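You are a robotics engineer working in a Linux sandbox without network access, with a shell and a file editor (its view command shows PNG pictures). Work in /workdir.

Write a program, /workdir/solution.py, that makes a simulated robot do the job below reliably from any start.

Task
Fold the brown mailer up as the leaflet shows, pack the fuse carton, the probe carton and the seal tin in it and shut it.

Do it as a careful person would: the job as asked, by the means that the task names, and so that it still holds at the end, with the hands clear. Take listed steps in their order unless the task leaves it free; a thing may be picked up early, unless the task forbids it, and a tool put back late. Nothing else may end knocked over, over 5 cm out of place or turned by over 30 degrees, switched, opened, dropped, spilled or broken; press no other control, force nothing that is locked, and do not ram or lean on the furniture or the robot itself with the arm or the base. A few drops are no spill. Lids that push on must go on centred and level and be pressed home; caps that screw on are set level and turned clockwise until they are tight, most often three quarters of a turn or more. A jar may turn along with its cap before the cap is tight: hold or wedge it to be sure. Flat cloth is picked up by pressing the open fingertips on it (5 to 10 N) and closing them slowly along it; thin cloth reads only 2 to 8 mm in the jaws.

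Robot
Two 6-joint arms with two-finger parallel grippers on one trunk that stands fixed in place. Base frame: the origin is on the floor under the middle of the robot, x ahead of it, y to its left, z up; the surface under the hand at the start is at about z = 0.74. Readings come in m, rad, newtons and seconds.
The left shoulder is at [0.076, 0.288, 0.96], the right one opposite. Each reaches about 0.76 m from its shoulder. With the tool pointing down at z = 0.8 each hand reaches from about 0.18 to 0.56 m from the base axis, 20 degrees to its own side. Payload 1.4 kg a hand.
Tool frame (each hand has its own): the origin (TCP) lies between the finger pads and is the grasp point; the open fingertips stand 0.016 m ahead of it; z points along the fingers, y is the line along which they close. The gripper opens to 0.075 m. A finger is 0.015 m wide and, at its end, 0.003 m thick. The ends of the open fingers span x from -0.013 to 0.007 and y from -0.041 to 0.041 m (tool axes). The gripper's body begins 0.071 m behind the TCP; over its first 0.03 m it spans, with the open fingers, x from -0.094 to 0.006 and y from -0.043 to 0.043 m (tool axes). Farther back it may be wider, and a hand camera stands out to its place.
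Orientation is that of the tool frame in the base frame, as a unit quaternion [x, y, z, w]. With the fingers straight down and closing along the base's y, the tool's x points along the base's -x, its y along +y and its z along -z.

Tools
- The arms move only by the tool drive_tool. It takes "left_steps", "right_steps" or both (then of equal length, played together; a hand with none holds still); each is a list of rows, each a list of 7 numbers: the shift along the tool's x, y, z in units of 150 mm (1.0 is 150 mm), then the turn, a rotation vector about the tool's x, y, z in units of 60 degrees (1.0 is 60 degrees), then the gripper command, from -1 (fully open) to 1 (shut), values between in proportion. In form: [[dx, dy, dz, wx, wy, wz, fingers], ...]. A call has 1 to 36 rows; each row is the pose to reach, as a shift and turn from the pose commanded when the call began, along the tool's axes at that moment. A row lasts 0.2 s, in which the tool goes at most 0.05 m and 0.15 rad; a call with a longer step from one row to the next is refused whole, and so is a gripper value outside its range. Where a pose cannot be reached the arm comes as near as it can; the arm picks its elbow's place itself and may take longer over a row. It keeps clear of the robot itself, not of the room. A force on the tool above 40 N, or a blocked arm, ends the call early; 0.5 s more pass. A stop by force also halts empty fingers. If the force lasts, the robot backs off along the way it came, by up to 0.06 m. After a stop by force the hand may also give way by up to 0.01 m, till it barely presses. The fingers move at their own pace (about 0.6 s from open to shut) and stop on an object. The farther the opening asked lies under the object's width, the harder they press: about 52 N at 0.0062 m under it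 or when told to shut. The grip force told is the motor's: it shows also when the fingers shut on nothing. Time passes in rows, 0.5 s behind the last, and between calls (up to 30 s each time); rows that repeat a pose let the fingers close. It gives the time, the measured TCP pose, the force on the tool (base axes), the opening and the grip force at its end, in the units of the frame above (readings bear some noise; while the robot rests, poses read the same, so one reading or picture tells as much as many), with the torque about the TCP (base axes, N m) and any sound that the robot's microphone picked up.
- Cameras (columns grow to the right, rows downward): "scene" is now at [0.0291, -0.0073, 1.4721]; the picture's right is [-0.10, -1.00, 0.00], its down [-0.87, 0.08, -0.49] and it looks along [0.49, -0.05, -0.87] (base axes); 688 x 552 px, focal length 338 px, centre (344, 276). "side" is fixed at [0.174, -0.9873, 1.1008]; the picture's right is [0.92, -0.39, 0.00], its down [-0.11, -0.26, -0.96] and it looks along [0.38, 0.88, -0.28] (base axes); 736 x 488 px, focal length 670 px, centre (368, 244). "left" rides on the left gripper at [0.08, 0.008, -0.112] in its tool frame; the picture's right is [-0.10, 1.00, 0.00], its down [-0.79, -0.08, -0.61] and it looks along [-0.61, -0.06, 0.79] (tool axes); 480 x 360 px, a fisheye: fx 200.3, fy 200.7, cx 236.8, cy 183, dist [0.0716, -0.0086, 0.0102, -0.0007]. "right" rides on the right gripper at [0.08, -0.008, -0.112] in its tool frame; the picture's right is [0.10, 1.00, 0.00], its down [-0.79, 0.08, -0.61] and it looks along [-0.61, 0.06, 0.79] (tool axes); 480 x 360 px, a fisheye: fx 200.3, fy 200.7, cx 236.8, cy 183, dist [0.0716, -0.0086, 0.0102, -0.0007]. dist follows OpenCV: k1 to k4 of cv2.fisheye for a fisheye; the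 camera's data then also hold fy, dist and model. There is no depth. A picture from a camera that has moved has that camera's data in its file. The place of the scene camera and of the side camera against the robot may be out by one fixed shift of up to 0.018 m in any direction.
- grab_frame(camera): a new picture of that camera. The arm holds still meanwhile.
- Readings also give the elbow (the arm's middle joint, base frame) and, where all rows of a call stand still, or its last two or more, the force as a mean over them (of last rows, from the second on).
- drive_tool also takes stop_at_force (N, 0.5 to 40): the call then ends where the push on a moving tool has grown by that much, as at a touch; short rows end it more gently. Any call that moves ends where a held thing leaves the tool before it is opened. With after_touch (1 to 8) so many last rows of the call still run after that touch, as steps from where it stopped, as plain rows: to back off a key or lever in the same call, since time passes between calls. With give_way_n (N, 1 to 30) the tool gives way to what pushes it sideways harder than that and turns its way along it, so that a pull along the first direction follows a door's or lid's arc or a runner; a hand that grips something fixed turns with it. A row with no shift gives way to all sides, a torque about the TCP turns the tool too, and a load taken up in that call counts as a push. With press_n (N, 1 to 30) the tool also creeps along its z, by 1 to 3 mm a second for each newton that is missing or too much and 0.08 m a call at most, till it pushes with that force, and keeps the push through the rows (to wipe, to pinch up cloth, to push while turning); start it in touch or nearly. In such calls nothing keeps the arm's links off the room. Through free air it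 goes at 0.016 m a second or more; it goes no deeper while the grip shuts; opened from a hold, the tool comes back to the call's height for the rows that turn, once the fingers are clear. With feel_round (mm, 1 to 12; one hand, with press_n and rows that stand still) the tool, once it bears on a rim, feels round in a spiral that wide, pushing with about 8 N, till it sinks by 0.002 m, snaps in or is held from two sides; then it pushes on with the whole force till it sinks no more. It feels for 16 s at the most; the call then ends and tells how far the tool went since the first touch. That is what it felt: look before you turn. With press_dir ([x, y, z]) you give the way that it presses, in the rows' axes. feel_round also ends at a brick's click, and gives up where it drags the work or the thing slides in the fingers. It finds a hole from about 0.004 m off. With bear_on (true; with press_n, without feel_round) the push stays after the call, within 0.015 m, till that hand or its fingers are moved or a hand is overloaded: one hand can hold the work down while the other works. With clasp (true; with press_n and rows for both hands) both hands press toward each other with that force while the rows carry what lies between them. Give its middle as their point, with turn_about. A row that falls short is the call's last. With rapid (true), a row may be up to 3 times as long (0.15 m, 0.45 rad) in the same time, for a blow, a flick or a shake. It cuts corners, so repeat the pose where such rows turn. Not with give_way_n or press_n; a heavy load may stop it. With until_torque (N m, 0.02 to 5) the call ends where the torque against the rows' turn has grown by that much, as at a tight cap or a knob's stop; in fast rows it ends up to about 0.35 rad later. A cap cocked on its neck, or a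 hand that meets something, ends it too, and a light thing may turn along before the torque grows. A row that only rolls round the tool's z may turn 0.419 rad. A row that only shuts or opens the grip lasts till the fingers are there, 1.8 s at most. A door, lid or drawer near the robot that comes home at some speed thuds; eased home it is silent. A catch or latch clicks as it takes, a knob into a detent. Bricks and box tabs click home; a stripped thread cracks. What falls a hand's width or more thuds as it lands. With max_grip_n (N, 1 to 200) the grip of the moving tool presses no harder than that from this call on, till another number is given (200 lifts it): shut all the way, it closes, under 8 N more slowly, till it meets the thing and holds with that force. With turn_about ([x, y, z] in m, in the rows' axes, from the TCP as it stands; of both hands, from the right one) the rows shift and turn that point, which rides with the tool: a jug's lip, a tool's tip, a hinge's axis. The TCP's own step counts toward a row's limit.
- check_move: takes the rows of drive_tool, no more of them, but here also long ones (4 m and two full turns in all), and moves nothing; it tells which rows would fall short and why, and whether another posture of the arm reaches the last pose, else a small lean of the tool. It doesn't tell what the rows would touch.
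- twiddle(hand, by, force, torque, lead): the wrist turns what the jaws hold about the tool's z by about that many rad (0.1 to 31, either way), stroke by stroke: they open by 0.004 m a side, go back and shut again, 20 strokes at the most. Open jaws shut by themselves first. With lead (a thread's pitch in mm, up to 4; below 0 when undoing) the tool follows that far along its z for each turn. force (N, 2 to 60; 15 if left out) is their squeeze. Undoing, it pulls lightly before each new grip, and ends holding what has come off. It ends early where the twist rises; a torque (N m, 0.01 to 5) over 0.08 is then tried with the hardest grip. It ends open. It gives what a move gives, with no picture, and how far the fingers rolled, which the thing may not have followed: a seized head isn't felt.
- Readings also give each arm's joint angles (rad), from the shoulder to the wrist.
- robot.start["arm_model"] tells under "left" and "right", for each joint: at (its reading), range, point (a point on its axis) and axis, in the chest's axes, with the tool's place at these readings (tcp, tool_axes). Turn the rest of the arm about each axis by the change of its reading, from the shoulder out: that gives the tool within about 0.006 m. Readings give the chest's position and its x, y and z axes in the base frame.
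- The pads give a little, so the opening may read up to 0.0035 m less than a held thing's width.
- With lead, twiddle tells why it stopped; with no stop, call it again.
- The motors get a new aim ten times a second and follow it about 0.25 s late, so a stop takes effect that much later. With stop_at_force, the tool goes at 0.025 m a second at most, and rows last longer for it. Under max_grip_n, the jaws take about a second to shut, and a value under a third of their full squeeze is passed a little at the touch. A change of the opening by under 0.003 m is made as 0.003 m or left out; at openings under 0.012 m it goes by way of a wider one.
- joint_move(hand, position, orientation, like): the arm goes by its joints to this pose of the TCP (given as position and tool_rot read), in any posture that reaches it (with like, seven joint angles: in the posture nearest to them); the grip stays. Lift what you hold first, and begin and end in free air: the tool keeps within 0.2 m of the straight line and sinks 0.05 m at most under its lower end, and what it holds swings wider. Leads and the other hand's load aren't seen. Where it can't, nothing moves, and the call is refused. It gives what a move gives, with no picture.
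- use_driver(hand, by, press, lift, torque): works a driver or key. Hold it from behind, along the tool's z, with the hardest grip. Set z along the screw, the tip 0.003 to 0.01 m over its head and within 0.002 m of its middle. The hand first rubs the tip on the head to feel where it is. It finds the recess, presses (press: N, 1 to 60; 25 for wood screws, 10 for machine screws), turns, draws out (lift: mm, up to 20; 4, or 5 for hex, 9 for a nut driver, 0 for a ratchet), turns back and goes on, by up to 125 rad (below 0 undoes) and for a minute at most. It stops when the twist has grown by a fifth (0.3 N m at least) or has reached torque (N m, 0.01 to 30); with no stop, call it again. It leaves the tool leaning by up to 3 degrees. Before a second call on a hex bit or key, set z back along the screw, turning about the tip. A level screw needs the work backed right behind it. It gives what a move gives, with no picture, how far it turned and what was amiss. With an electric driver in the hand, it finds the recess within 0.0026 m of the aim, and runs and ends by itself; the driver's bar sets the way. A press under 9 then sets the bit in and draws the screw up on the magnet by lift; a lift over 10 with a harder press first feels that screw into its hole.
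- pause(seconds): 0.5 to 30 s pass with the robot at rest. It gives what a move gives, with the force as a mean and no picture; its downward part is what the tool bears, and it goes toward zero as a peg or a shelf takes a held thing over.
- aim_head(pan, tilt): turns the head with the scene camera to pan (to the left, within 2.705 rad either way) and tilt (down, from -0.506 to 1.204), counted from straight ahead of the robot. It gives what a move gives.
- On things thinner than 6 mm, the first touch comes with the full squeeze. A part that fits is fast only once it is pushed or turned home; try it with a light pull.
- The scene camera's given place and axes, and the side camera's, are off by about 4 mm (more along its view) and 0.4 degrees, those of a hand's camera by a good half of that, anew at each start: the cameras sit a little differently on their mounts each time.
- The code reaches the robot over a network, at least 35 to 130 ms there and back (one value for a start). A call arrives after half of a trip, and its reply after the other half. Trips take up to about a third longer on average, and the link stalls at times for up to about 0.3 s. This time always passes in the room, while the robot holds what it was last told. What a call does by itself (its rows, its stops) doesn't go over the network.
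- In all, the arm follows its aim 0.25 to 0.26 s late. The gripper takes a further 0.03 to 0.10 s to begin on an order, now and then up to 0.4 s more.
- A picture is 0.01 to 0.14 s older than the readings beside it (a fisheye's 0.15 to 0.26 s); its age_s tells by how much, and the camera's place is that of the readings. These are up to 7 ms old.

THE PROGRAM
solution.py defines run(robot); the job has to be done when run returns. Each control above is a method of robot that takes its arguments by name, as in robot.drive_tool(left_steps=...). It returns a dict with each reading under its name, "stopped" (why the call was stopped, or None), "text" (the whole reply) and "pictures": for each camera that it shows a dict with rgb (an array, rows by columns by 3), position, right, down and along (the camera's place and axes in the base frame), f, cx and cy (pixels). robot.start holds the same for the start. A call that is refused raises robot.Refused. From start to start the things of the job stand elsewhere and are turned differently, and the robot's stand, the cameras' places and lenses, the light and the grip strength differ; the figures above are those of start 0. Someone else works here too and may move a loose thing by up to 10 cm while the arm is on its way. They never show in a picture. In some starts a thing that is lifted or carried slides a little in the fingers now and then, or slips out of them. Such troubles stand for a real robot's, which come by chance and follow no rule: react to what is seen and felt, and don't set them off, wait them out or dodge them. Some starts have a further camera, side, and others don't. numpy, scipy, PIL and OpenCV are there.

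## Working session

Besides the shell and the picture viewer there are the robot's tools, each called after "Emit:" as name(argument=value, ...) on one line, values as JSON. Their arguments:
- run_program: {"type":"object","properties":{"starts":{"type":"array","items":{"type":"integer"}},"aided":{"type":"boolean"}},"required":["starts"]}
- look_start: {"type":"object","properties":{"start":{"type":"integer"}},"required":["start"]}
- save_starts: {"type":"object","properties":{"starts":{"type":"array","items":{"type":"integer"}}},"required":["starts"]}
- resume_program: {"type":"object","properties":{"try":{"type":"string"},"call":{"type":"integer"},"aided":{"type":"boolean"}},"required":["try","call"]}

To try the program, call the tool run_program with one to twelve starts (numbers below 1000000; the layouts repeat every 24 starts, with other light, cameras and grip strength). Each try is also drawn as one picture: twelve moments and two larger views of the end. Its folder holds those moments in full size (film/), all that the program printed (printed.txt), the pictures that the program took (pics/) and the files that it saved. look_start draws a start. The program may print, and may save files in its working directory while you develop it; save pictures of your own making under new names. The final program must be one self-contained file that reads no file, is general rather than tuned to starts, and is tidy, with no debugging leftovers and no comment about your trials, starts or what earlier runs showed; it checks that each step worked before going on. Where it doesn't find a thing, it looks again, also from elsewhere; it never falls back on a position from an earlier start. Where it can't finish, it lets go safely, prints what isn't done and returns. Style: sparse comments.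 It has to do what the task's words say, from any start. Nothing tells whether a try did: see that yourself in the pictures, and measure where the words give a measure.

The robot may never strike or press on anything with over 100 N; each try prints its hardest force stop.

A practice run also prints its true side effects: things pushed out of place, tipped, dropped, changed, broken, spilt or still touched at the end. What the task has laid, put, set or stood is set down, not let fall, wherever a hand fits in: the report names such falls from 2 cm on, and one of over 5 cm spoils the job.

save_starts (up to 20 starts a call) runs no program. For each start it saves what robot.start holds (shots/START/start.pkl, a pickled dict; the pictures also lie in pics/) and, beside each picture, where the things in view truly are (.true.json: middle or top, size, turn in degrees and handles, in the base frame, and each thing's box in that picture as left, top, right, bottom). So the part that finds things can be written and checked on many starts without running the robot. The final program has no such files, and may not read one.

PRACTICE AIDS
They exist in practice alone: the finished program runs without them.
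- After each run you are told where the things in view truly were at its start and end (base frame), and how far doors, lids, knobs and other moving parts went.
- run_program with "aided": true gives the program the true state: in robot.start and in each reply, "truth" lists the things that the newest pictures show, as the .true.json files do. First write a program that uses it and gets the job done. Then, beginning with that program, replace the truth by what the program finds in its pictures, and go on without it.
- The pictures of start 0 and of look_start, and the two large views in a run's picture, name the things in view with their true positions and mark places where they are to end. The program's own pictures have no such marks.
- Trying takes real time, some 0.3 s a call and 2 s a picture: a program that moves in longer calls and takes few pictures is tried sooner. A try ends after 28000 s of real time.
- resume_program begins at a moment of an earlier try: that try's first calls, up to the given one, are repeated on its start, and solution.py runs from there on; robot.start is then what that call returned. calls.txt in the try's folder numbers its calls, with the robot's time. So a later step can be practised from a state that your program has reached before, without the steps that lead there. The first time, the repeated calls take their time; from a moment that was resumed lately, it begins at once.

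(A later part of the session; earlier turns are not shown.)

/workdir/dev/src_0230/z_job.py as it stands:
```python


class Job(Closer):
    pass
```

```bash
cd /workdir; wc -l dev/src/*; ls runs | tail -15; cat solution.py; cat dev/mk.sh
```

```text
   180 dev/src/a_geom.py
   110 dev/src/b_card.py
   130 dev/src/c_body.py
   207 dev/src/d_vision.py
   181 dev/src/e_find.py
   315 dev/src/e_motion.py
    61 dev/src/f_eyes.py
   288 dev/src/g_bench.py
   282 dev/src/h_fold.py
   111 dev/src/j_close.py
   209 dev/src/k_pack.py
   380 dev/src/z_job.py
  2454 total
051_start4
051_start5
051_start6
052_start11
052_start13
052_start15
052_start16
052_start18
052_start2
052_start20
052_start23
052_start4
052_start7
052_start8
052_start9
exec(open('/workdir/dev/harness.py').read())
def run(robot): drive(robot)
#!/bin/bash
# mock several starts, two at a time
cd /workdir/dev; printf '%s\n' "$@" | xargs -P2 -I{} sh -c 'OMP_NUM_THREADS=1 DOG=400 timeout 420 python3 mock.py {} 2>&1 | grep -v "^stand\|stroke.*room [0-9]" | tail -6 | sed "s/^/{}: /" > /tmp/mk_{}.txt'; for s in "$@"; do cat /tmp/mk_$s.txt; done
```

```bash
cd /workdir; cat dev/src/h_fold.py
```

```text
LIMIT = 140.0
PALM_EDGE = (3, 0, -58)


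def finger(place, R, inward, width, toward, force=(0, 0, 0)):
    """The aim that puts the inner edge of the open gripper's outer fingertip at a place."""
    corner = -2.5 + 8.5 * np.tanh(6 * R[:, 0] @ toward)
    return aim_at(place, R, width, (corner, -np.sign(R[:, 1] @ inward) * width / 2, 16), force)


def rolled(m):
    return {name + SIDE[m]: 90.0 for name in ("outer", "top", "inner", "front_ear", "back_ear")}


class Folder(Bench):
    """The ways of holding, lifting and folding the card.

    A stance gives the hand's heading, its lean from the vertical and the side of its camera, in the mailer's
    frame; mirror is -1 where the mailer's left and right are to be swapped."""

    def axes(self, mirror, *stances):
        def way(angle):
            return self.box.dir(mirror * cosd(angle), sind(angle))

        return [pointing(way(heading), lean, way(camera)) for heading, lean, camera in stances]

    def hold(self, arm, x, y, keys, force, *shapes):
        """Presses the card onto the bench at a place, clear of the shapes that the mailer is to take."""
        place = self.box.at(x, y, 2 * HALF)
        if arm.engaged and np.linalg.norm(arm.spot() - place) < 12:
            return
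        self.park(self.rig.other(arm))
        self.free(arm)
        aim, = self.stroke(arm, [(lambda R: fingertip(place, R, -EZ), self.around(arm, *shapes))], keys, want=0)
        self.approach(arm, aim, 30 * unit(EZ - aim.T[:3, 2]))
        self.bear(arm, aim, aim.but(force=-force * EZ))

    def bear(self, arm, *way):
        """Goes through aims and presses as the last one says, or as hard as the arm will."""
        for share in (1, 0.85, 0.7):
            if self.move(arm, *way[:-1], way[-1].but(force=share * way[-1].force), speed=40):
                return
        raise Failed(f"the {arm.name} hand cannot hold the card down")

    def brace(self, arm, push):
        """Lets the other hand, if it holds the card down, lean against a push that this one is to make."""
        holder = self.rig.other(arm)
        if holder.aim.force[2] < -5:
            self.bear(holder, holder.aim.but(force=holder.aim.force * EZ - 0.4 * push * (1, 1, 0)))

    def pry(self, arm, panel, edge, angles, push, keys):
        """Lifts a lying panel by friction: a fingertip bears on its edge and takes it up until its creases give."""
        flat = self.box
        inward = -flat.dir(*PANELS[panel][2])
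        stations = []
        for t in np.linspace(0, 1, 7) ** 1.3:
            box = flat.but({k: flat.angles[k] + t * (a - flat.angles[k]) for k, a in angles.items()})
            F = box.frames()[panel]
            force = push * min(1, 1.75 - 1.25 * t) * (-F[:3, :3] @ vec(*PANELS[panel][2], 0) + 0.25 * min(1, 2.5 * t) * F[:3, 2])
            stations.append((partial(finger, apply(F, (*edge, 0.5)), inward=inward, width=45, toward=-EZ, force=force),
                             self.around(arm, box, touched=[name for k in angles for name in offspring(k)])))
        way = self.stroke(arm, stations, keys, freedom=(0, 0.5, 0))
        first = way[0].but(force=-3 * EZ)
        self.approach(arm, first.shifted(-7 * inward), 25 * EZ)
        self.move(arm, first.shifted(-7 * inward), speed=20)
        self.brace(arm, push * inward)
        self.move(arm, first.shifted(4 * inward), first.shifted(4 * inward).but(force=4.5 * inward - 3 * EZ), speed=20)
        self.note("pry in", arm)
        miss = arm.spot() - first.spot()
        if miss @ inward < 9:
            way = [aim.shifted(miss) for aim in way]
            self.move(arm, way[0].but(force=way[0].force - 2 * EZ), *way[1:], speed=40)
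            self.note("pry up", arm)
        off = arm.aim.but(force=(0, 0, 0))
        self.move(arm, off, off.shifted(-12 * unit(arm.aim.force) + 4 * EZ), speed=50)
        self.brace(arm, np.zeros(3))
        self.withdraw(arm, 10 * EZ - 40 * inward)
        self.box = flat.but({k: max(flat.angles[k], 0.5 * (a - 18)) for k, a in angles.items()})

    def resistance(self, box, crease, panel, spot):
        """The push on a panel that keeps its crease folded as in box."""
        point, axis = crease_line(crease)
        frames = box.frames()
        normal, F = frames[panel][:3, 2], frames[crease]
        lever = cross(apply(frames[panel], (*spot, 0)) - apply(F, point), normal) @ (F[:3, :3] @ axis)
        strain = np.clip((box.angles[crease] - self.box.angles[crease]) / 28, 0, 1)
        return strain * (0.45 + 0.011 * box.angles[crease]) * crease_length(crease) / max(lever, 40) * normal

    def sweep_way(self, arm, crease, panel, spot, angles, keys, bent=None):
        """Aims for the shut fingertips that push a panel round its crease through the given angles."""
        stations = []
        for a in angles:
            box = self.box.but({crease: a} | (bent or {}))
            F, force = box.frames()[panel], self.resistance(box, crease, panel, spot)
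            stations.append((partial(fingertip, apply(F, (*spot, 0)), toward=F[:3, 2], force=force),
                             self.around(arm, box, touched=offspring(crease))))
        return self.stroke(arm, stations, keys)

    def crease(self, arm, crease, panel, spot, keys, dwell, end=LIMIT, bent=None, drag=0.0):
        """Folds a panel as far as it goes and keeps it there, so that it springs back to about upright."""
        angles = np.linspace(self.box.angles[crease] - 6, end, 12)
        way = self.sweep_way(arm, crease, panel, spot, angles, keys, bent)
        way = [aim.but(force=aim.force - drag * np.linalg.norm(aim.force) * EZ) for aim in way]
        out = unit(way[0].spot() - way[1].spot()) - way[0].T[:3, 2]
        self.approach(arm, way[0], 22 * unit(out * (1, 1, 0) + max(out[2], 0) * EZ))
        self.fold_along(arm, way, angles, crease, dwell)

    def fold_along(self, arm, way, angles, crease, dwell):
        if np.linalg.norm(way[-1].force) > 4:
            self.brace(arm, way[-4].force)
        self.move(arm, *way, way[-1].but(force=1.2 * way[-1].force), speed=60)
        self.note("creased", arm)
        for seconds in np.diff(np.r_[np.arange(0, dwell, 30), dwell]):
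            self.rig.take(self.robot.pause(seconds=float(seconds)))
        rest = 0.6 * angles[-1] - 8 + 0.9 * np.sqrt(dwell)
        back = [aim.but(force=aim.force * max(a - rest, 0) / (angles[-1] - rest))
                for aim, a in zip(way, angles) if a > rest - 22]
        self.move(arm, *back[::-1], speed=80)
        self.box = self.box.but({crease: rest})
        self.withdraw(arm)

    def get_under(self, arm, crease, panel, spot, angles, keys, bent=None):
        """Slips the open gripper's outer finger under a raised edge; gives the aims that take it round a crease."""
        inward, stations = -self.box.dir(*PANELS[panel][2]), []
        for a in angles:
            share = min(1, (a - angles[0]) / 25)
            box = self.box.but({crease: a} | {k: self.box.angles[k] * (1 - share) + b * share for k, b in (bent or {}).items()})
            F = box.frames()[panel]
            place, force = apply(F, (*spot, 0 if stations else -10)), self.resistance(box, crease, panel, spot)
            place[2] = max(place[2], BENCH + 4)
            stations.append((partial(finger, place, inward=inward, width=36, toward=F[:3, 2] - EZ, force=force),
                             self.around(arm, box, touched=offspring(crease))))
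        way = self.stroke(arm, stations, keys, freedom=(0.5, 0.5, 0.5))
        outside = way[0].shifted(-26 * inward + 2 * EZ)
        self.approach(arm, outside, 25 * EZ - 10 * inward)
        self.move(arm, outside, way[0], speed=30)
        self.note("under", arm)
        return way

    def leaning(self, m, inward, rearward):
        """Axes for a hand at a side wall, its fingers tilted toward the middle and toward the lid."""
        return axes(self.box.dir(-m * np.tan(np.radians(inward)), np.tan(np.radians(rearward)), -1), self.box.dir(0, -1))

    def side_shape(self, arm, m, rise, first, second):
        """The inner wall's frame with a side folded so, and the things around the hand then."""
        outer, top, inner, *ears = rolled(m)
        box = self.box.but({outer: rise, top: first, inner: second} | {k: max(rise, self.box.angles[k]) for k in ears})
        return box.frames()[inner], self.around(arm, box, touched=rolled(m))

    def break_top(self, arm, m):
        """Pushes a raised side close above its top crease, so that this one gives before the inner wall's does."""
        up, first, second = (self.box.angles[k] for k in list(rolled(m))[:3])
        course = [(rise, first + 2 * t, second + 2 * t, t) for rise, t in zip(np.linspace(up - 12, 88, 5), np.linspace(0, 2.5, 5))]
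        course += [(90, fold, second + 12, 7.5) for fold in np.linspace(first + 22, 100, 4)]
        stations = []
        for *shape, push in course:
            F, things = self.side_shape(arm, m, *shape)
            force = push * (F[:3, 2] if sum(shape) < 170 else self.box.dir(-0.15 * m, 0, -1.1))
            stations.append((partial(fingertip, apply(F, (m * (INNER_X + 16), -8, 0)), toward=F[:3, 2], force=force), things))
        way = self.stroke(arm, stations, [self.leaning(m, *tilts) for tilts in ((58, 28), (48, 33), (20, 33))])
        self.approach(arm, way[0], self.box.dir(m * 25, 0, 5))
        self.move(arm, *way[:6], speed=40, still=3)
        self.note("top loaded", arm)
        self.move(arm, *way[6:], speed=40, still=8)
        self.note("top broken", arm)
        off = way[-1].but(force=(0, 0, 0))
        self.move(arm, off, off.shifted(self.box.dir(m * 25, 0, 35)), off.shifted(self.box.dir(m * 75, 0, 60)))
        self.box, arm.engaged = self.box.but(dict(zip(rolled(m), (49, 52, second + 2)))), False

    def roll_way(self, arm, m):
        """Aims with which the inner finger rolls a side's inner wall over the ears while the outer one backs the wall."""
        up, first, second = (self.box.angles[k] for k in list(rolled(m))[:3])
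        course = [(up - 9, first - 3, second - 3)] + [(up + t * (88 - up), first + 20 * t, second + 12 * t) for t in np.linspace(0, 1, 4)]
        for fold in np.linspace(first + second + 32, 180, 7)[1:]:
            top = np.interp(fold, (first + second + 32, 160, 180), (first + 20, 90, 64))
            course.append((90, top, fold - top))

        def straddle(place, backing, force, R):
            across = R[:, 1] * np.sign(R[:, 1] @ self.box.dir(m, 0))
            width = np.clip(((backing - place) @ across).max(), 0, OPEN)
            return finger(place, R, self.box.dir(m, 0), width, -EZ, force)

        stations, keys = [], []
        for rise, top, inner in course:
            (F, things), turn = self.side_shape(arm, m, rise, top, inner), rise + top + inner
            place = apply(F, (m * (INNER_X + np.interp(turn, (195, 270), (50, 42))), -8, 0))
            wall, clear = self.box.but({"outer" + SIDE[m]: rise}), np.interp(turn, (150, 180, 240), (90, 16, 0))
            backing = [wall.on("outer" + SIDE[m], m * (FLOOR_X + h), -8, -clear) for h in (min(place[2] - BENCH, WALL), WALL + 1)]
            force = np.interp(rise - up, (0, 30), (0, 1)) * np.interp(turn, (115, 200), (1.5, 3)) * F[:3, 2]
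            stations.append((partial(straddle, place, np.array(backing), force if turn < 180 else force * EZ), things))
            keys.append(self.leaning(m, np.interp(turn, (55, 143, 210, 270), (53, 27, 3, -5)), 34))
        return self.stroke(arm, stations, keys[::5], freedom=(0.3, 0.5, 0.2))

    def roll_in(self, arm, m):
        """Rolls a side's inner wall over the ears; tells whether the jaws have ended astride the wall."""
        way = self.roll_way(arm, m)
        self.approach(arm, way[0], 25 * unit(way[0].spot() - way[1].spot() + 5 * EZ))
        for part, tag in ((way[:5], "half"), (way[5:9], "more"), (way[9:], "rolled")):
            done = self.move(arm, *part, speed=40, still=2)
            self.note(tag, arm)
            if not done:
                return False
        return True

    def astride(self, arm, wall, width, force=0.0, lift=0.0):
        """The aim for jaws astride the front wall (0) or a rolled side (1 or -1), with the palm on its top."""
        if wall:
            place, heading = (wall * (100.5 - np.clip(width, 10, 18) / 2), -22), (0, 1)
        else:
            place, heading = (-arm.side * 55, -FLOOR_Y), (arm.side, 0)
        way = self.box.dir(*heading)
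        return aim_at(self.box.at(*place, WALL + 4 + lift), pointing(way, 38, -way), width, PALM_EDGE, -force * EZ)

    def hold_wall(self, arm, wall, goal=None):
        """Takes a wall in the jaws, slides the mailer to a pose if one is given, and presses it on the bench."""
        above = self.astride(arm, wall, 36.0)
        self.approach(arm, above, 55 * EZ - 30 * above.T[:3, 2])
        self.move(arm, self.astride(arm, wall, 0.0, 0, 3), still=5, max_grip_n=25)
        if goal is not None:
            way = []
            for T in swing(self.box.T, goal):
                self.box = self.box.but(T=T)
                way.append(self.astride(arm, wall, 0.0, 0, 3))
            self.move(arm, *way, speed=70)
        self.move(arm, self.astride(arm, wall, 0.0, 13), speed=30, still=2)

    def seat(self, arm, m):
        """With the jaws astride a rolled side, squeezes it and presses its top with the palm till the tabs drop in."""
        clicks = self.rig.clicks
        self.move(arm, arm.aim.but(width=max(arm.aim.width, 27.0)), speed=30, still=2)
        self.move(arm, self.astride(arm, m, 27.0, 0, 10), self.astride(arm, m, 27.0), speed=30)
        self.note("astride", arm)
        for press in (4, 12, 20):
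            self.move(arm, self.astride(arm, m, 20.0, press), self.astride(arm, m, 0.0, press), speed=30, still=5, max_grip_n=200)
            self.note("shut", arm)
            self.move(arm, self.astride(arm, m, 0.0, 26), speed=30, still=3)
            self.note("pressed", arm)
            self.move(arm, self.astride(arm, m, 0.0, 6), speed=30, still=3)
            self.note("eased", arm)
            if self.rig.clicks >= clicks + 2:
                break
        self.free(arm)
        self.box = self.box.but(rolled(m))

    def hold_ears(self, arm, m, stance, out=44.0, force=11.0):
        """Lays a finger across each ear of one side and draws them down and together, which rights both walls."""
        edge = np.interp(out, (36, 58), (125.5, 113))
        R, way = self.axes(-m, stance)[0], []
        for t in np.linspace(0, 1, 4):
            box = self.box.but({wall: self.box.angles[wall] * (1 - t) + 93 * t for wall in ("front", "back")})
            a, b = (box.on(wall + "_ear" + SIDE[m], m * (EAR_X + out), side * edge, HALF) for wall, side in (("front", -1), ("back", 1)))
            way.append(aim_at((a + b) / 2, R, min((b - a) @ box.dir(0, 1) - 7, OPEN), (6, 0, 0), -(0.6 + 0.4 * t) * force * EZ))
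        self.approach(arm, way[0], 30 * EZ)
        self.move(arm, way[0].but(force=(0, 0, 0)), way[0], speed=20)
        self.note("on ears", arm)
        self.move(arm, *way[1:], speed=8, still=3)
        self.note("ears held", arm)
        self.box = box.but({"front": 90, "back": 90})

    def grip(self, arm, force):
        self.rig.move({arm: [arm.aim.but(width=0.0)]}, speed=50, still=6, max_grip_n=force)

    def let_go(self, arm, width):
        self.rig.move({arm: [arm.aim.but(width=width)]}, speed=50, still=2, max_grip_n=200)

    def lead_by_tuck(self, arm, goal):
        """Takes the upright tuck flap in the jaws and slides the mailer to a pose by it."""
        m = arm.side
        hand = pose((-m * 62, 292, HALF), axes(vec(m * sind(57), -cosd(57), 0), vec(-m * cosd(57), -sind(57), 0)))
        boxes = [self.box.but(T=T) for T in swing(self.box.T, goal)]
        way = [Aim(box.frames()["tuck"] @ hand, 0.0) for box in boxes]
        self.approach(arm, way[0].but(width=50.0), -55 * way[0].T[:3, 2])
        self.grip(arm, 20)
        self.move(arm, *way[1:], speed=90)
        self.box = boxes[-1]
        self.let_go(arm, 50.0)
        self.withdraw(arm, -55 * arm.aim.T[:3, 2])

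    def note(self, *words):
        pass
```

```bash
cd /workdir; cat dev/src/z_job.py
```

```text
PIVOT = vec(0, 55, 0)
BLANK = np.vstack([ring for _, ring in RIMS.values()])
WORK_ZONE = block((200, 600), (-365, 330), [BENCH])


class Job(Packer):
    """The job, step by step; each step is checked in pictures and repeated where it fell short."""

    station = None

    def step(self, what, act, check, tries=3):
        left = 3 * tries
        while left > 0:
            try:
                self.keep_station()
                act()
            except Moved:
                left -= 1
                continue
            except Failed as trouble:
                print(f"Trying to {what}: {trouble}.")
                self.park()
            left -= 3
            self.note(what)
            try:
                done = check()
            except Failed:
                self.park()
                done = check()
            if done:
                return
        raise Failed(f"could not {what}")

    def shows(self, arm, crease, least, low, high, **more):
        return self.look("scene", arm.name, scan={crease: (low, high)}, **more).angles[crease] >= least

    def from_side(self, arm, **more):
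        """Looks at the mailer with a hand's camera from that hand's side."""
        self.free(arm)
        self.travel(arm, aim_at(self.box.at(-arm.side * 200, -20, 160), *self.axes(arm.side, (10, 40, 190)), OPEN))
        return self.look("scene", arm.name, **more)

    def survey(self):
        self.park()
        for pan in (0.0, 0.35, -0.35, 0.0):
            self.rig.take(self.robot.aim_head(pan=pan, tilt=1.05))
            pic = self.eyes.picture("scene")
            self.box = self.box or find_blank([pic])
            self.stand = find_stand(pic) if self.stand is None else self.stand
            if self.box and self.stand is not None:
                break
        else:
            raise Failed("could not find the blank and the leaflet's stand")
        if pan:
            self.rig.take(self.robot.aim_head(pan=0.0, tilt=1.05))
        self.look(shift=20)
        self.calibrate(6)
        self.park()
        self.look()
        pic = self.pics[0]
        self.stand = next(T for T in (find_stand(pic), self.stand) if T is not None)
        near, left = find_bench(pic)
        self.limits = (near, near + 560), (apply(self.stand, BOARD[0] * EX)[1] - 40, left)
        self.standing = stand_balls(self.stand)
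        for item in self.items:
            self.seek(item)

    def clearance(self, T, things):
        """How far the flat blank keeps from things and from the robot, and its middle from the bench's near edge."""
        rim, low = apply(T, BLANK), things[things[:, 2] < BENCH + 15]
        return min(apart(balls(rim, 0), low), rim[:, 0].min() - 85, apply(T, PIVOT)[0] - self.limits[0][0] - 45)

    def first_station(self):
        return max((flat_pose(385, y, 180) for y in range(37, 120, 10)), key=lambda T: min(self.clearance(T, self.standing), 28))

    def course(self, goal, things):
        """Poses that take the flat blank to a goal, clear of things and within easy reach (A* on a lattice)."""
        def placed(cell):
            R = rot(EZ, yaw_of(goal) + 7.5 * cell[2])
            return pose(apply(goal, PIVOT) + 15 * vec(*cell[:2], 0) - R @ PIVOT, R)

        def length(cell):
            return hypot(15 * cell[0], 15 * cell[1], 25 * cell[2])

        x, y, _ = (apply(self.box.T, PIVOT) - apply(goal, PIVOT)) / 15
        queue, ways = [(0, 0, (round(x), round(y), round(wrap(yaw_of(self.box.T) - yaw_of(goal)) / 7.5)), None)], {None: []}
        while (0, 0, 0) not in ways:
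            _, cost, cell, before = heappop(queue)
            if cell in ways:
                continue
            T = placed(cell)
            ways[cell] = ways[before] + [T]
            toll = 1 + (max(0, 45 - self.clearance(T, things)) / 12) ** 2 + (hypot(*apply(T, PIVOT)[:2] - (380, 30)) / 130) ** 2
            for move in product((-1, 0, 1), repeat=3):
                after, total = (cell[0] + move[0], cell[1] + move[1], (cell[2] + move[2] + 24) % 48 - 24), cost + toll * length(move)
                if after not in ways:
                    heappush(queue, (total + length(after), total, after, cell))
        return ways[0, 0, 0]

    def clear_bench(self):
        """Sets the items aside that lie where the blank will pass or the hands will work."""
        swept = [apply(T, 1.12 * BLANK) for T in self.course(self.first_station(), self.standing)]
        zone = ConvexHull(np.vstack([WORK_ZONE] + swept)[:, :2]).equations

        def clear(item):
            return (item.corners()[:, :2] @ zone[:, :2].T + zone[:, 2]).max(1).min() > 0

        def seen_clear(item):
            self.park()
            self.seek(item)
            return clear(item)

        for item in sorted(self.items, key=lambda item: item.T[0, 3]):
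            if not clear(item):
                self.step(f"set the {item.name} aside", lambda: self.set_aside(self.known(item), zone), partial(seen_clear, item), 5)

    def known(self, item):
        if item.T is None:
            self.seek(item)
        return item

    def slide_toward(self, goal):
        """One leg of the way on which the mailer, still mostly flat, is slid to a pose."""
        start, things, (left, right) = self.box.T, self.fixtures, self.rig.arms.values()
        flat = self.box.angles["back"] < 20
        course = self.course(goal, things) if flat else swing(start, goal, PIVOT)
        shifts = [apply(T, PIVOT) - apply(start, PIVOT) for T in course]
        last = next((i for i, T in enumerate(course) if np.linalg.norm(shifts[i]) > 200 or gap(start, T)[1] > 62), len(course)) - 1
        picks = sorted({last * k // 4 for k in (4, 3, 2)}, reverse=True)
        legs = [(i, course[i], [left, right]) for i in picks]
        legs += [(i, pose(shifts[i]) @ start, arms) for i in picks for arms in ([left, right], [left], [right])]
        for i, end, arms in legs + [(last // 4, course[last // 4], [left, right])]:
            poses = swing(start, end, PIVOT)
            need = min([18] + [self.clearance(T, things) - 4 for T in [start] + course[:i + 1]])
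            if max(gap(start, end)) < 2 or flat and min(self.clearance(T, things) for T in poses) < need:
                continue
            if self.slide(poses, arms):
                return
        raise Failed("no place on the card suits the fingers")

    def bring(self, goal, near=14.0):
        """Moves the mailer to a pose by the means that suit its state."""
        def there():
            shift, turn = gap(self.box.T, goal)
            return max(shift, 3.5 * turn) < near + 4 * max(len(legs) - 4, 0)

        def leg():
            legs.append(self.box.T)
            if self.box.angles["outer-"] > 80:
                self.hold_wall(self.rig.left, 0, goal)
            else:
                self.slide_toward(goal)

        def seen_there():
            self.park()
            self.look(shift=20)
            return there()

        self.station, legs = None, []
        if not there():
            self.step("move the mailer", leg, seen_there, 10)
        self.station = goal

    def keep_station(self):
        if self.station is not None and self.box.angles["lid"] < 30:
            shift, turn = gap(self.box.T, self.station)
            if shift > 35 or turn > 12:
                self.park()
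                self.bring(self.station)

    def raise_back(self):
        """With the lid to the right: starts the front wall and the tuck flap, and folds the back wall up."""
        left, right = self.rig.arms.values()

        def start_front():
            self.hold(right, -25, -15, self.axes(-1, (-80, 50, 180)), 16)
            self.pry(left, "front", (-25, -129.3), {"front": 52}, 10, self.axes(-1, (90, 9, 180), (90, -5, 180)))

        def start_tuck():
            self.hold(left, 0, 195, self.axes(-1, (110, 55, 200)), 14)
            self.pry(right, "tuck", (0, TUCK_END), {"tuck": 46}, 10, self.axes(-1, (-90, 9, 180), (-90, -5, 180)))

        def lift_back():
            self.hold(left, 0, 20, self.axes(-1, (80, 50, 180)), 14)
            angles = np.linspace(self.box.angles["back"], 85, 12)
            way = self.get_under(right, "back", "tuck", (0, TUCK_END - 18), angles, self.axes(-1, (-90, 50, 180)), {"lid": 7})
            self.fold_along(right, way, angles, "back", 0)

        def crease_back():
            self.hold(left, 0, -48, self.axes(-1, (73, 65, 173)), 16, self.box.but({"back": LIMIT, "front": 0}))
            keys = self.axes(-1, (-87, 73, -170), (-90, 45, 180), (-49, 26, -173))
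            self.crease(right, "back", "lid", (0, 200), keys, 20, bent={"lid": self.box.angles["lid"] + 5})
            self.withdraw(left, self.box.dir(0, -25, 25))
            self.park(left)

        flaps = {"lid": 4, "tuck": 4}
        self.step("start the front wall", start_front, partial(self.shows, left, "front", 8, 0, 40), 4)
        self.step("start the tuck flap", start_tuck, partial(self.shows, right, "tuck", 9, 0, 30), 4)
        self.step("lift the back wall", lift_back, partial(self.shows, right, "back", 20, 0, 60, loose=flaps))
        self.step("fold the back wall", crease_back, partial(self.shows, right, "back", 68, 20, 100, loose=flaps))

    def turn_to_front(self):
        goal = flat_pose(440, 0, -90)

        def turned():
            self.park()
            return gap(self.look(shift=20, loose={"back": 4, "lid": 3, "front": 3}).T, goal)[1] < 25

        self.station = None
        self.step("turn the mailer", lambda: self.lead_by_tuck(self.rig.right, pose(-6 * EX) @ goal), turned, 2)
        self.bring(goal, 22.0)

    def raise_front(self):
        left, right = self.rig.arms.values()

        def crease_front():
            self.hold(left, 18, 22, self.axes(1, (14, 44, 175)), 14, self.box.but({"front": 138}))
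            angles = np.linspace(self.box.angles["front"], 138, 12)
            keys = self.axes(1, (99, 42, 0), (134, 53, -10), (164, 59, -15))
            self.fold_along(right, self.get_under(right, "front", "front", (65, -116), angles, keys), angles, "front", 20)

        self.step("fold the front wall", crease_front, partial(self.shows, right, "front", 55, 0, 100, loose={"back": 4}))

    def fold_ears(self, arm):
        m = -arm.side

        def fold(wall, ear):
            self.hold(self.rig.other(arm), -m * 15, 0, self.axes(m, (2, 40, 181)), 12)
            if wall == "front":
                y, end, keys = -84, 128, self.axes(m, (170, 60, -56), (158, 57, -76), (169, 40, -90))
            else:
                y, end, keys = 84, LIMIT, self.axes(m, (167, 59, -87), (131, 38, -102), (108, 29, -113))
            self.crease(arm, ear, ear, (m * 140, y), keys, 5, end, {wall: self.box.angles[wall] + 2}, 0.7)

        def folded(ear):
            return self.from_side(arm, scan={ear: (0, 100)}, loose={"front": 3, "back": 3}).angles[ear] >= 55

        for wall in ("front", "back"):
            ear = wall + "_ear" + SIDE[m]
            self.step(f"fold the {arm.name} {wall} ear", partial(fold, wall, ear), partial(folded, ear))

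    def roll_side(self, arm):
        m, other = -arm.side, self.rig.other(arm)
        outer, top, inner = list(rolled(m))[:3]
        clicks = self.rig.clicks

        def hold_floor():
            self.hold(other, -m * 15, 0, self.axes(m, (12, 37, 175)), 15, self.box, self.box.but({outer: 100, inner: 80}))

        def start():
            hold_floor()
            self.pry(arm, inner, (m * EDGE_X, 0), {inner: 46}, 9, self.axes(m, (110, 25, -90), (90, 30, -90)))

        def lift():
            hold_floor()
            angles = np.linspace(self.box.angles[outer], 88, 10)
            keys = self.axes(m, (168, 53, -94), (161, 50, -96), (134, 41, -109))
            self.fold_along(arm, self.get_under(arm, outer, inner, (m * 222, 0), angles, keys, {inner: 28, top: 8}), angles, outer, 3)

        def roll():
            self.free(other)
            if self.box.angles["outer" + SIDE[-m]] > 80:
                self.hold_wall(other, -m)
            else:
                self.hold_ears(other, -m, (0, 62, 180))
            if self.box.angles[top] < 20:
                self.break_top(arm, m)
                self.look("scene", arm.name, loose={outer: 5, top: 1, inner: 8})
            if self.box.angles[outer] > 80:
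                above = self.astride(arm, m, 36.0)
                self.approach(arm, above, 55 * EZ - 30 * above.T[:3, 2])
            elif not self.roll_in(arm, m):
                raise Failed("the wall stuck")
            self.seat(arm, m)

        def locked():
            self.park()
            if self.rig.clicks >= clicks + 2:
                self.box = self.box.but(rolled(m) | {"front": 88, "back": 88})
                return self.look()
            if self.box.angles[top] > 20:
                self.box = self.box.but({top: 54, inner: 0.6 * max(self.box.angles[inner], 35)})
            hooked = [{outer: 88, top: 75, inner: 95}] * (self.box.angles[top] > 20)
            self.look(guesses=hooked + [{outer: a} for a in range(25, 76, 5)], loose={outer: 6, "front": 6, "back": 6})
            return False

        self.step(f"start the {arm.name} side", start, partial(self.shows, arm, inner, 8, 0, 40, loose={outer: 3}), 4)
        self.step(f"lift the {arm.name} side", lift, partial(self.shows, arm, outer, 30, 0, 70, loose={inner: 5}))
        self.step(f"roll the {arm.name} side in", roll, locked)

    def fill(self):
        def seen_packed(item):
            self.park()
            self.look()
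            self.seek(item)
            return item.packed

        self.bring(flat_pose(390, 0, -90))
        for item, places in zip(self.items, ((-38, -46), (13, -8), (55, 48))):
            self.seek(item)
            self.step(f"pack the {item.name}", lambda: self.pack(self.known(item), *places), partial(seen_packed, item), 5)

    def shut(self):
        left, right = self.rig.arms.values()

        def fold_wing(arm):
            m = -arm.side
            self.hold_wall(self.rig.other(arm), 0)
            self.look("scene", self.rig.other(arm).name)
            self.fold_wing(arm, m, self.axes(m, (175, 59, -105), (166, 65, -84), (132, 75, -78)))

        def square(wing):
            self.park()
            return self.look(scan={wing: (0, 120)}, loose={"lid": 6, "tuck": 4, wing: 6}).angles[wing] >= 90

        def tuck_in():
            self.park(right)
            if self.box.angles["lid"] < 33:
                self.lower_lid(left, self.axes(-1, (180, 45, -90)), 76)
                self.look("scene", "left", scan={"lid": (0, 60)}, loose={"tuck": 8})
            self.back_up(left, self.axes(1, (-15, 52, 180)))
            self.tuck_in(right)

        def tucked():
            if left.engaged:
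                self.withdraw(left)
            guesses = [{"lid": a, "tuck": b} for a, b in ((20, 60), (32, 60), (42, 60), (50, 68), (60, 105), (70, 102), (80, 96))]
            angle = self.from_side(left, guesses=guesses, loose={"lid": 8, "tuck": 8}).angles["tuck"]
            self.park(left)
            return angle > 85

        def closed():
            self.park()
            self.look()
            angle = self.from_side(left, scan={"lid": (30, 92)}).angles["lid"]
            self.park()
            return angle > 84

        for arm in (right, left):
            self.step(f"fold the {arm.name} wing", partial(fold_wing, arm), partial(square, "wing" + SIDE[-arm.side]))
        self.step("fold the tuck flap", lambda: self.fold_tuck(left, self.axes(-1, (180, 45, -90))),
                  partial(self.shows, left, "tuck", 48, 10, 80, loose={"lid": 8}))
        self.step("tuck the flap in", tuck_in, tucked, 4)
        self.step("press the lid shut", lambda: self.press_shut(right, self.axes(1, (140, 35, -40)), 10), closed)

    def stages(self):
        left, right = self.rig.arms.values()
        return [
            ("finding the things", self.survey),
            ("making room", self.clear_bench),
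            ("placing the blank", lambda: self.bring(self.first_station())),
            ("calibrating", lambda: self.calibrate(3)),
            ("the back wall", self.raise_back),
            ("turning the mailer", self.turn_to_front),
            ("the front wall", self.raise_front),
            ("the right ears", lambda: self.fold_ears(right)),
            ("the left ears", lambda: self.fold_ears(left)),
            ("the right side", lambda: self.roll_side(right)),
            ("the left side", lambda: self.roll_side(left)),
            ("packing", self.fill),
            ("shutting the lid", self.shut),
        ]


def run(robot):
    job = Job(robot)
    stages = job.stages()
    try:
        while stages:
            stages[0][1]()
            stages.pop(0)
        print("The mailer is folded, packed and shut.")
    except (Failed, robot.Refused) as trouble:
        print(f"Stopped: {trouble}. Not done: {', '.join(name for name, _ in stages)}.")
        try:
            job.park()
        except (Failed, robot.Refused):
            print("The hands could not be taken back.")
```

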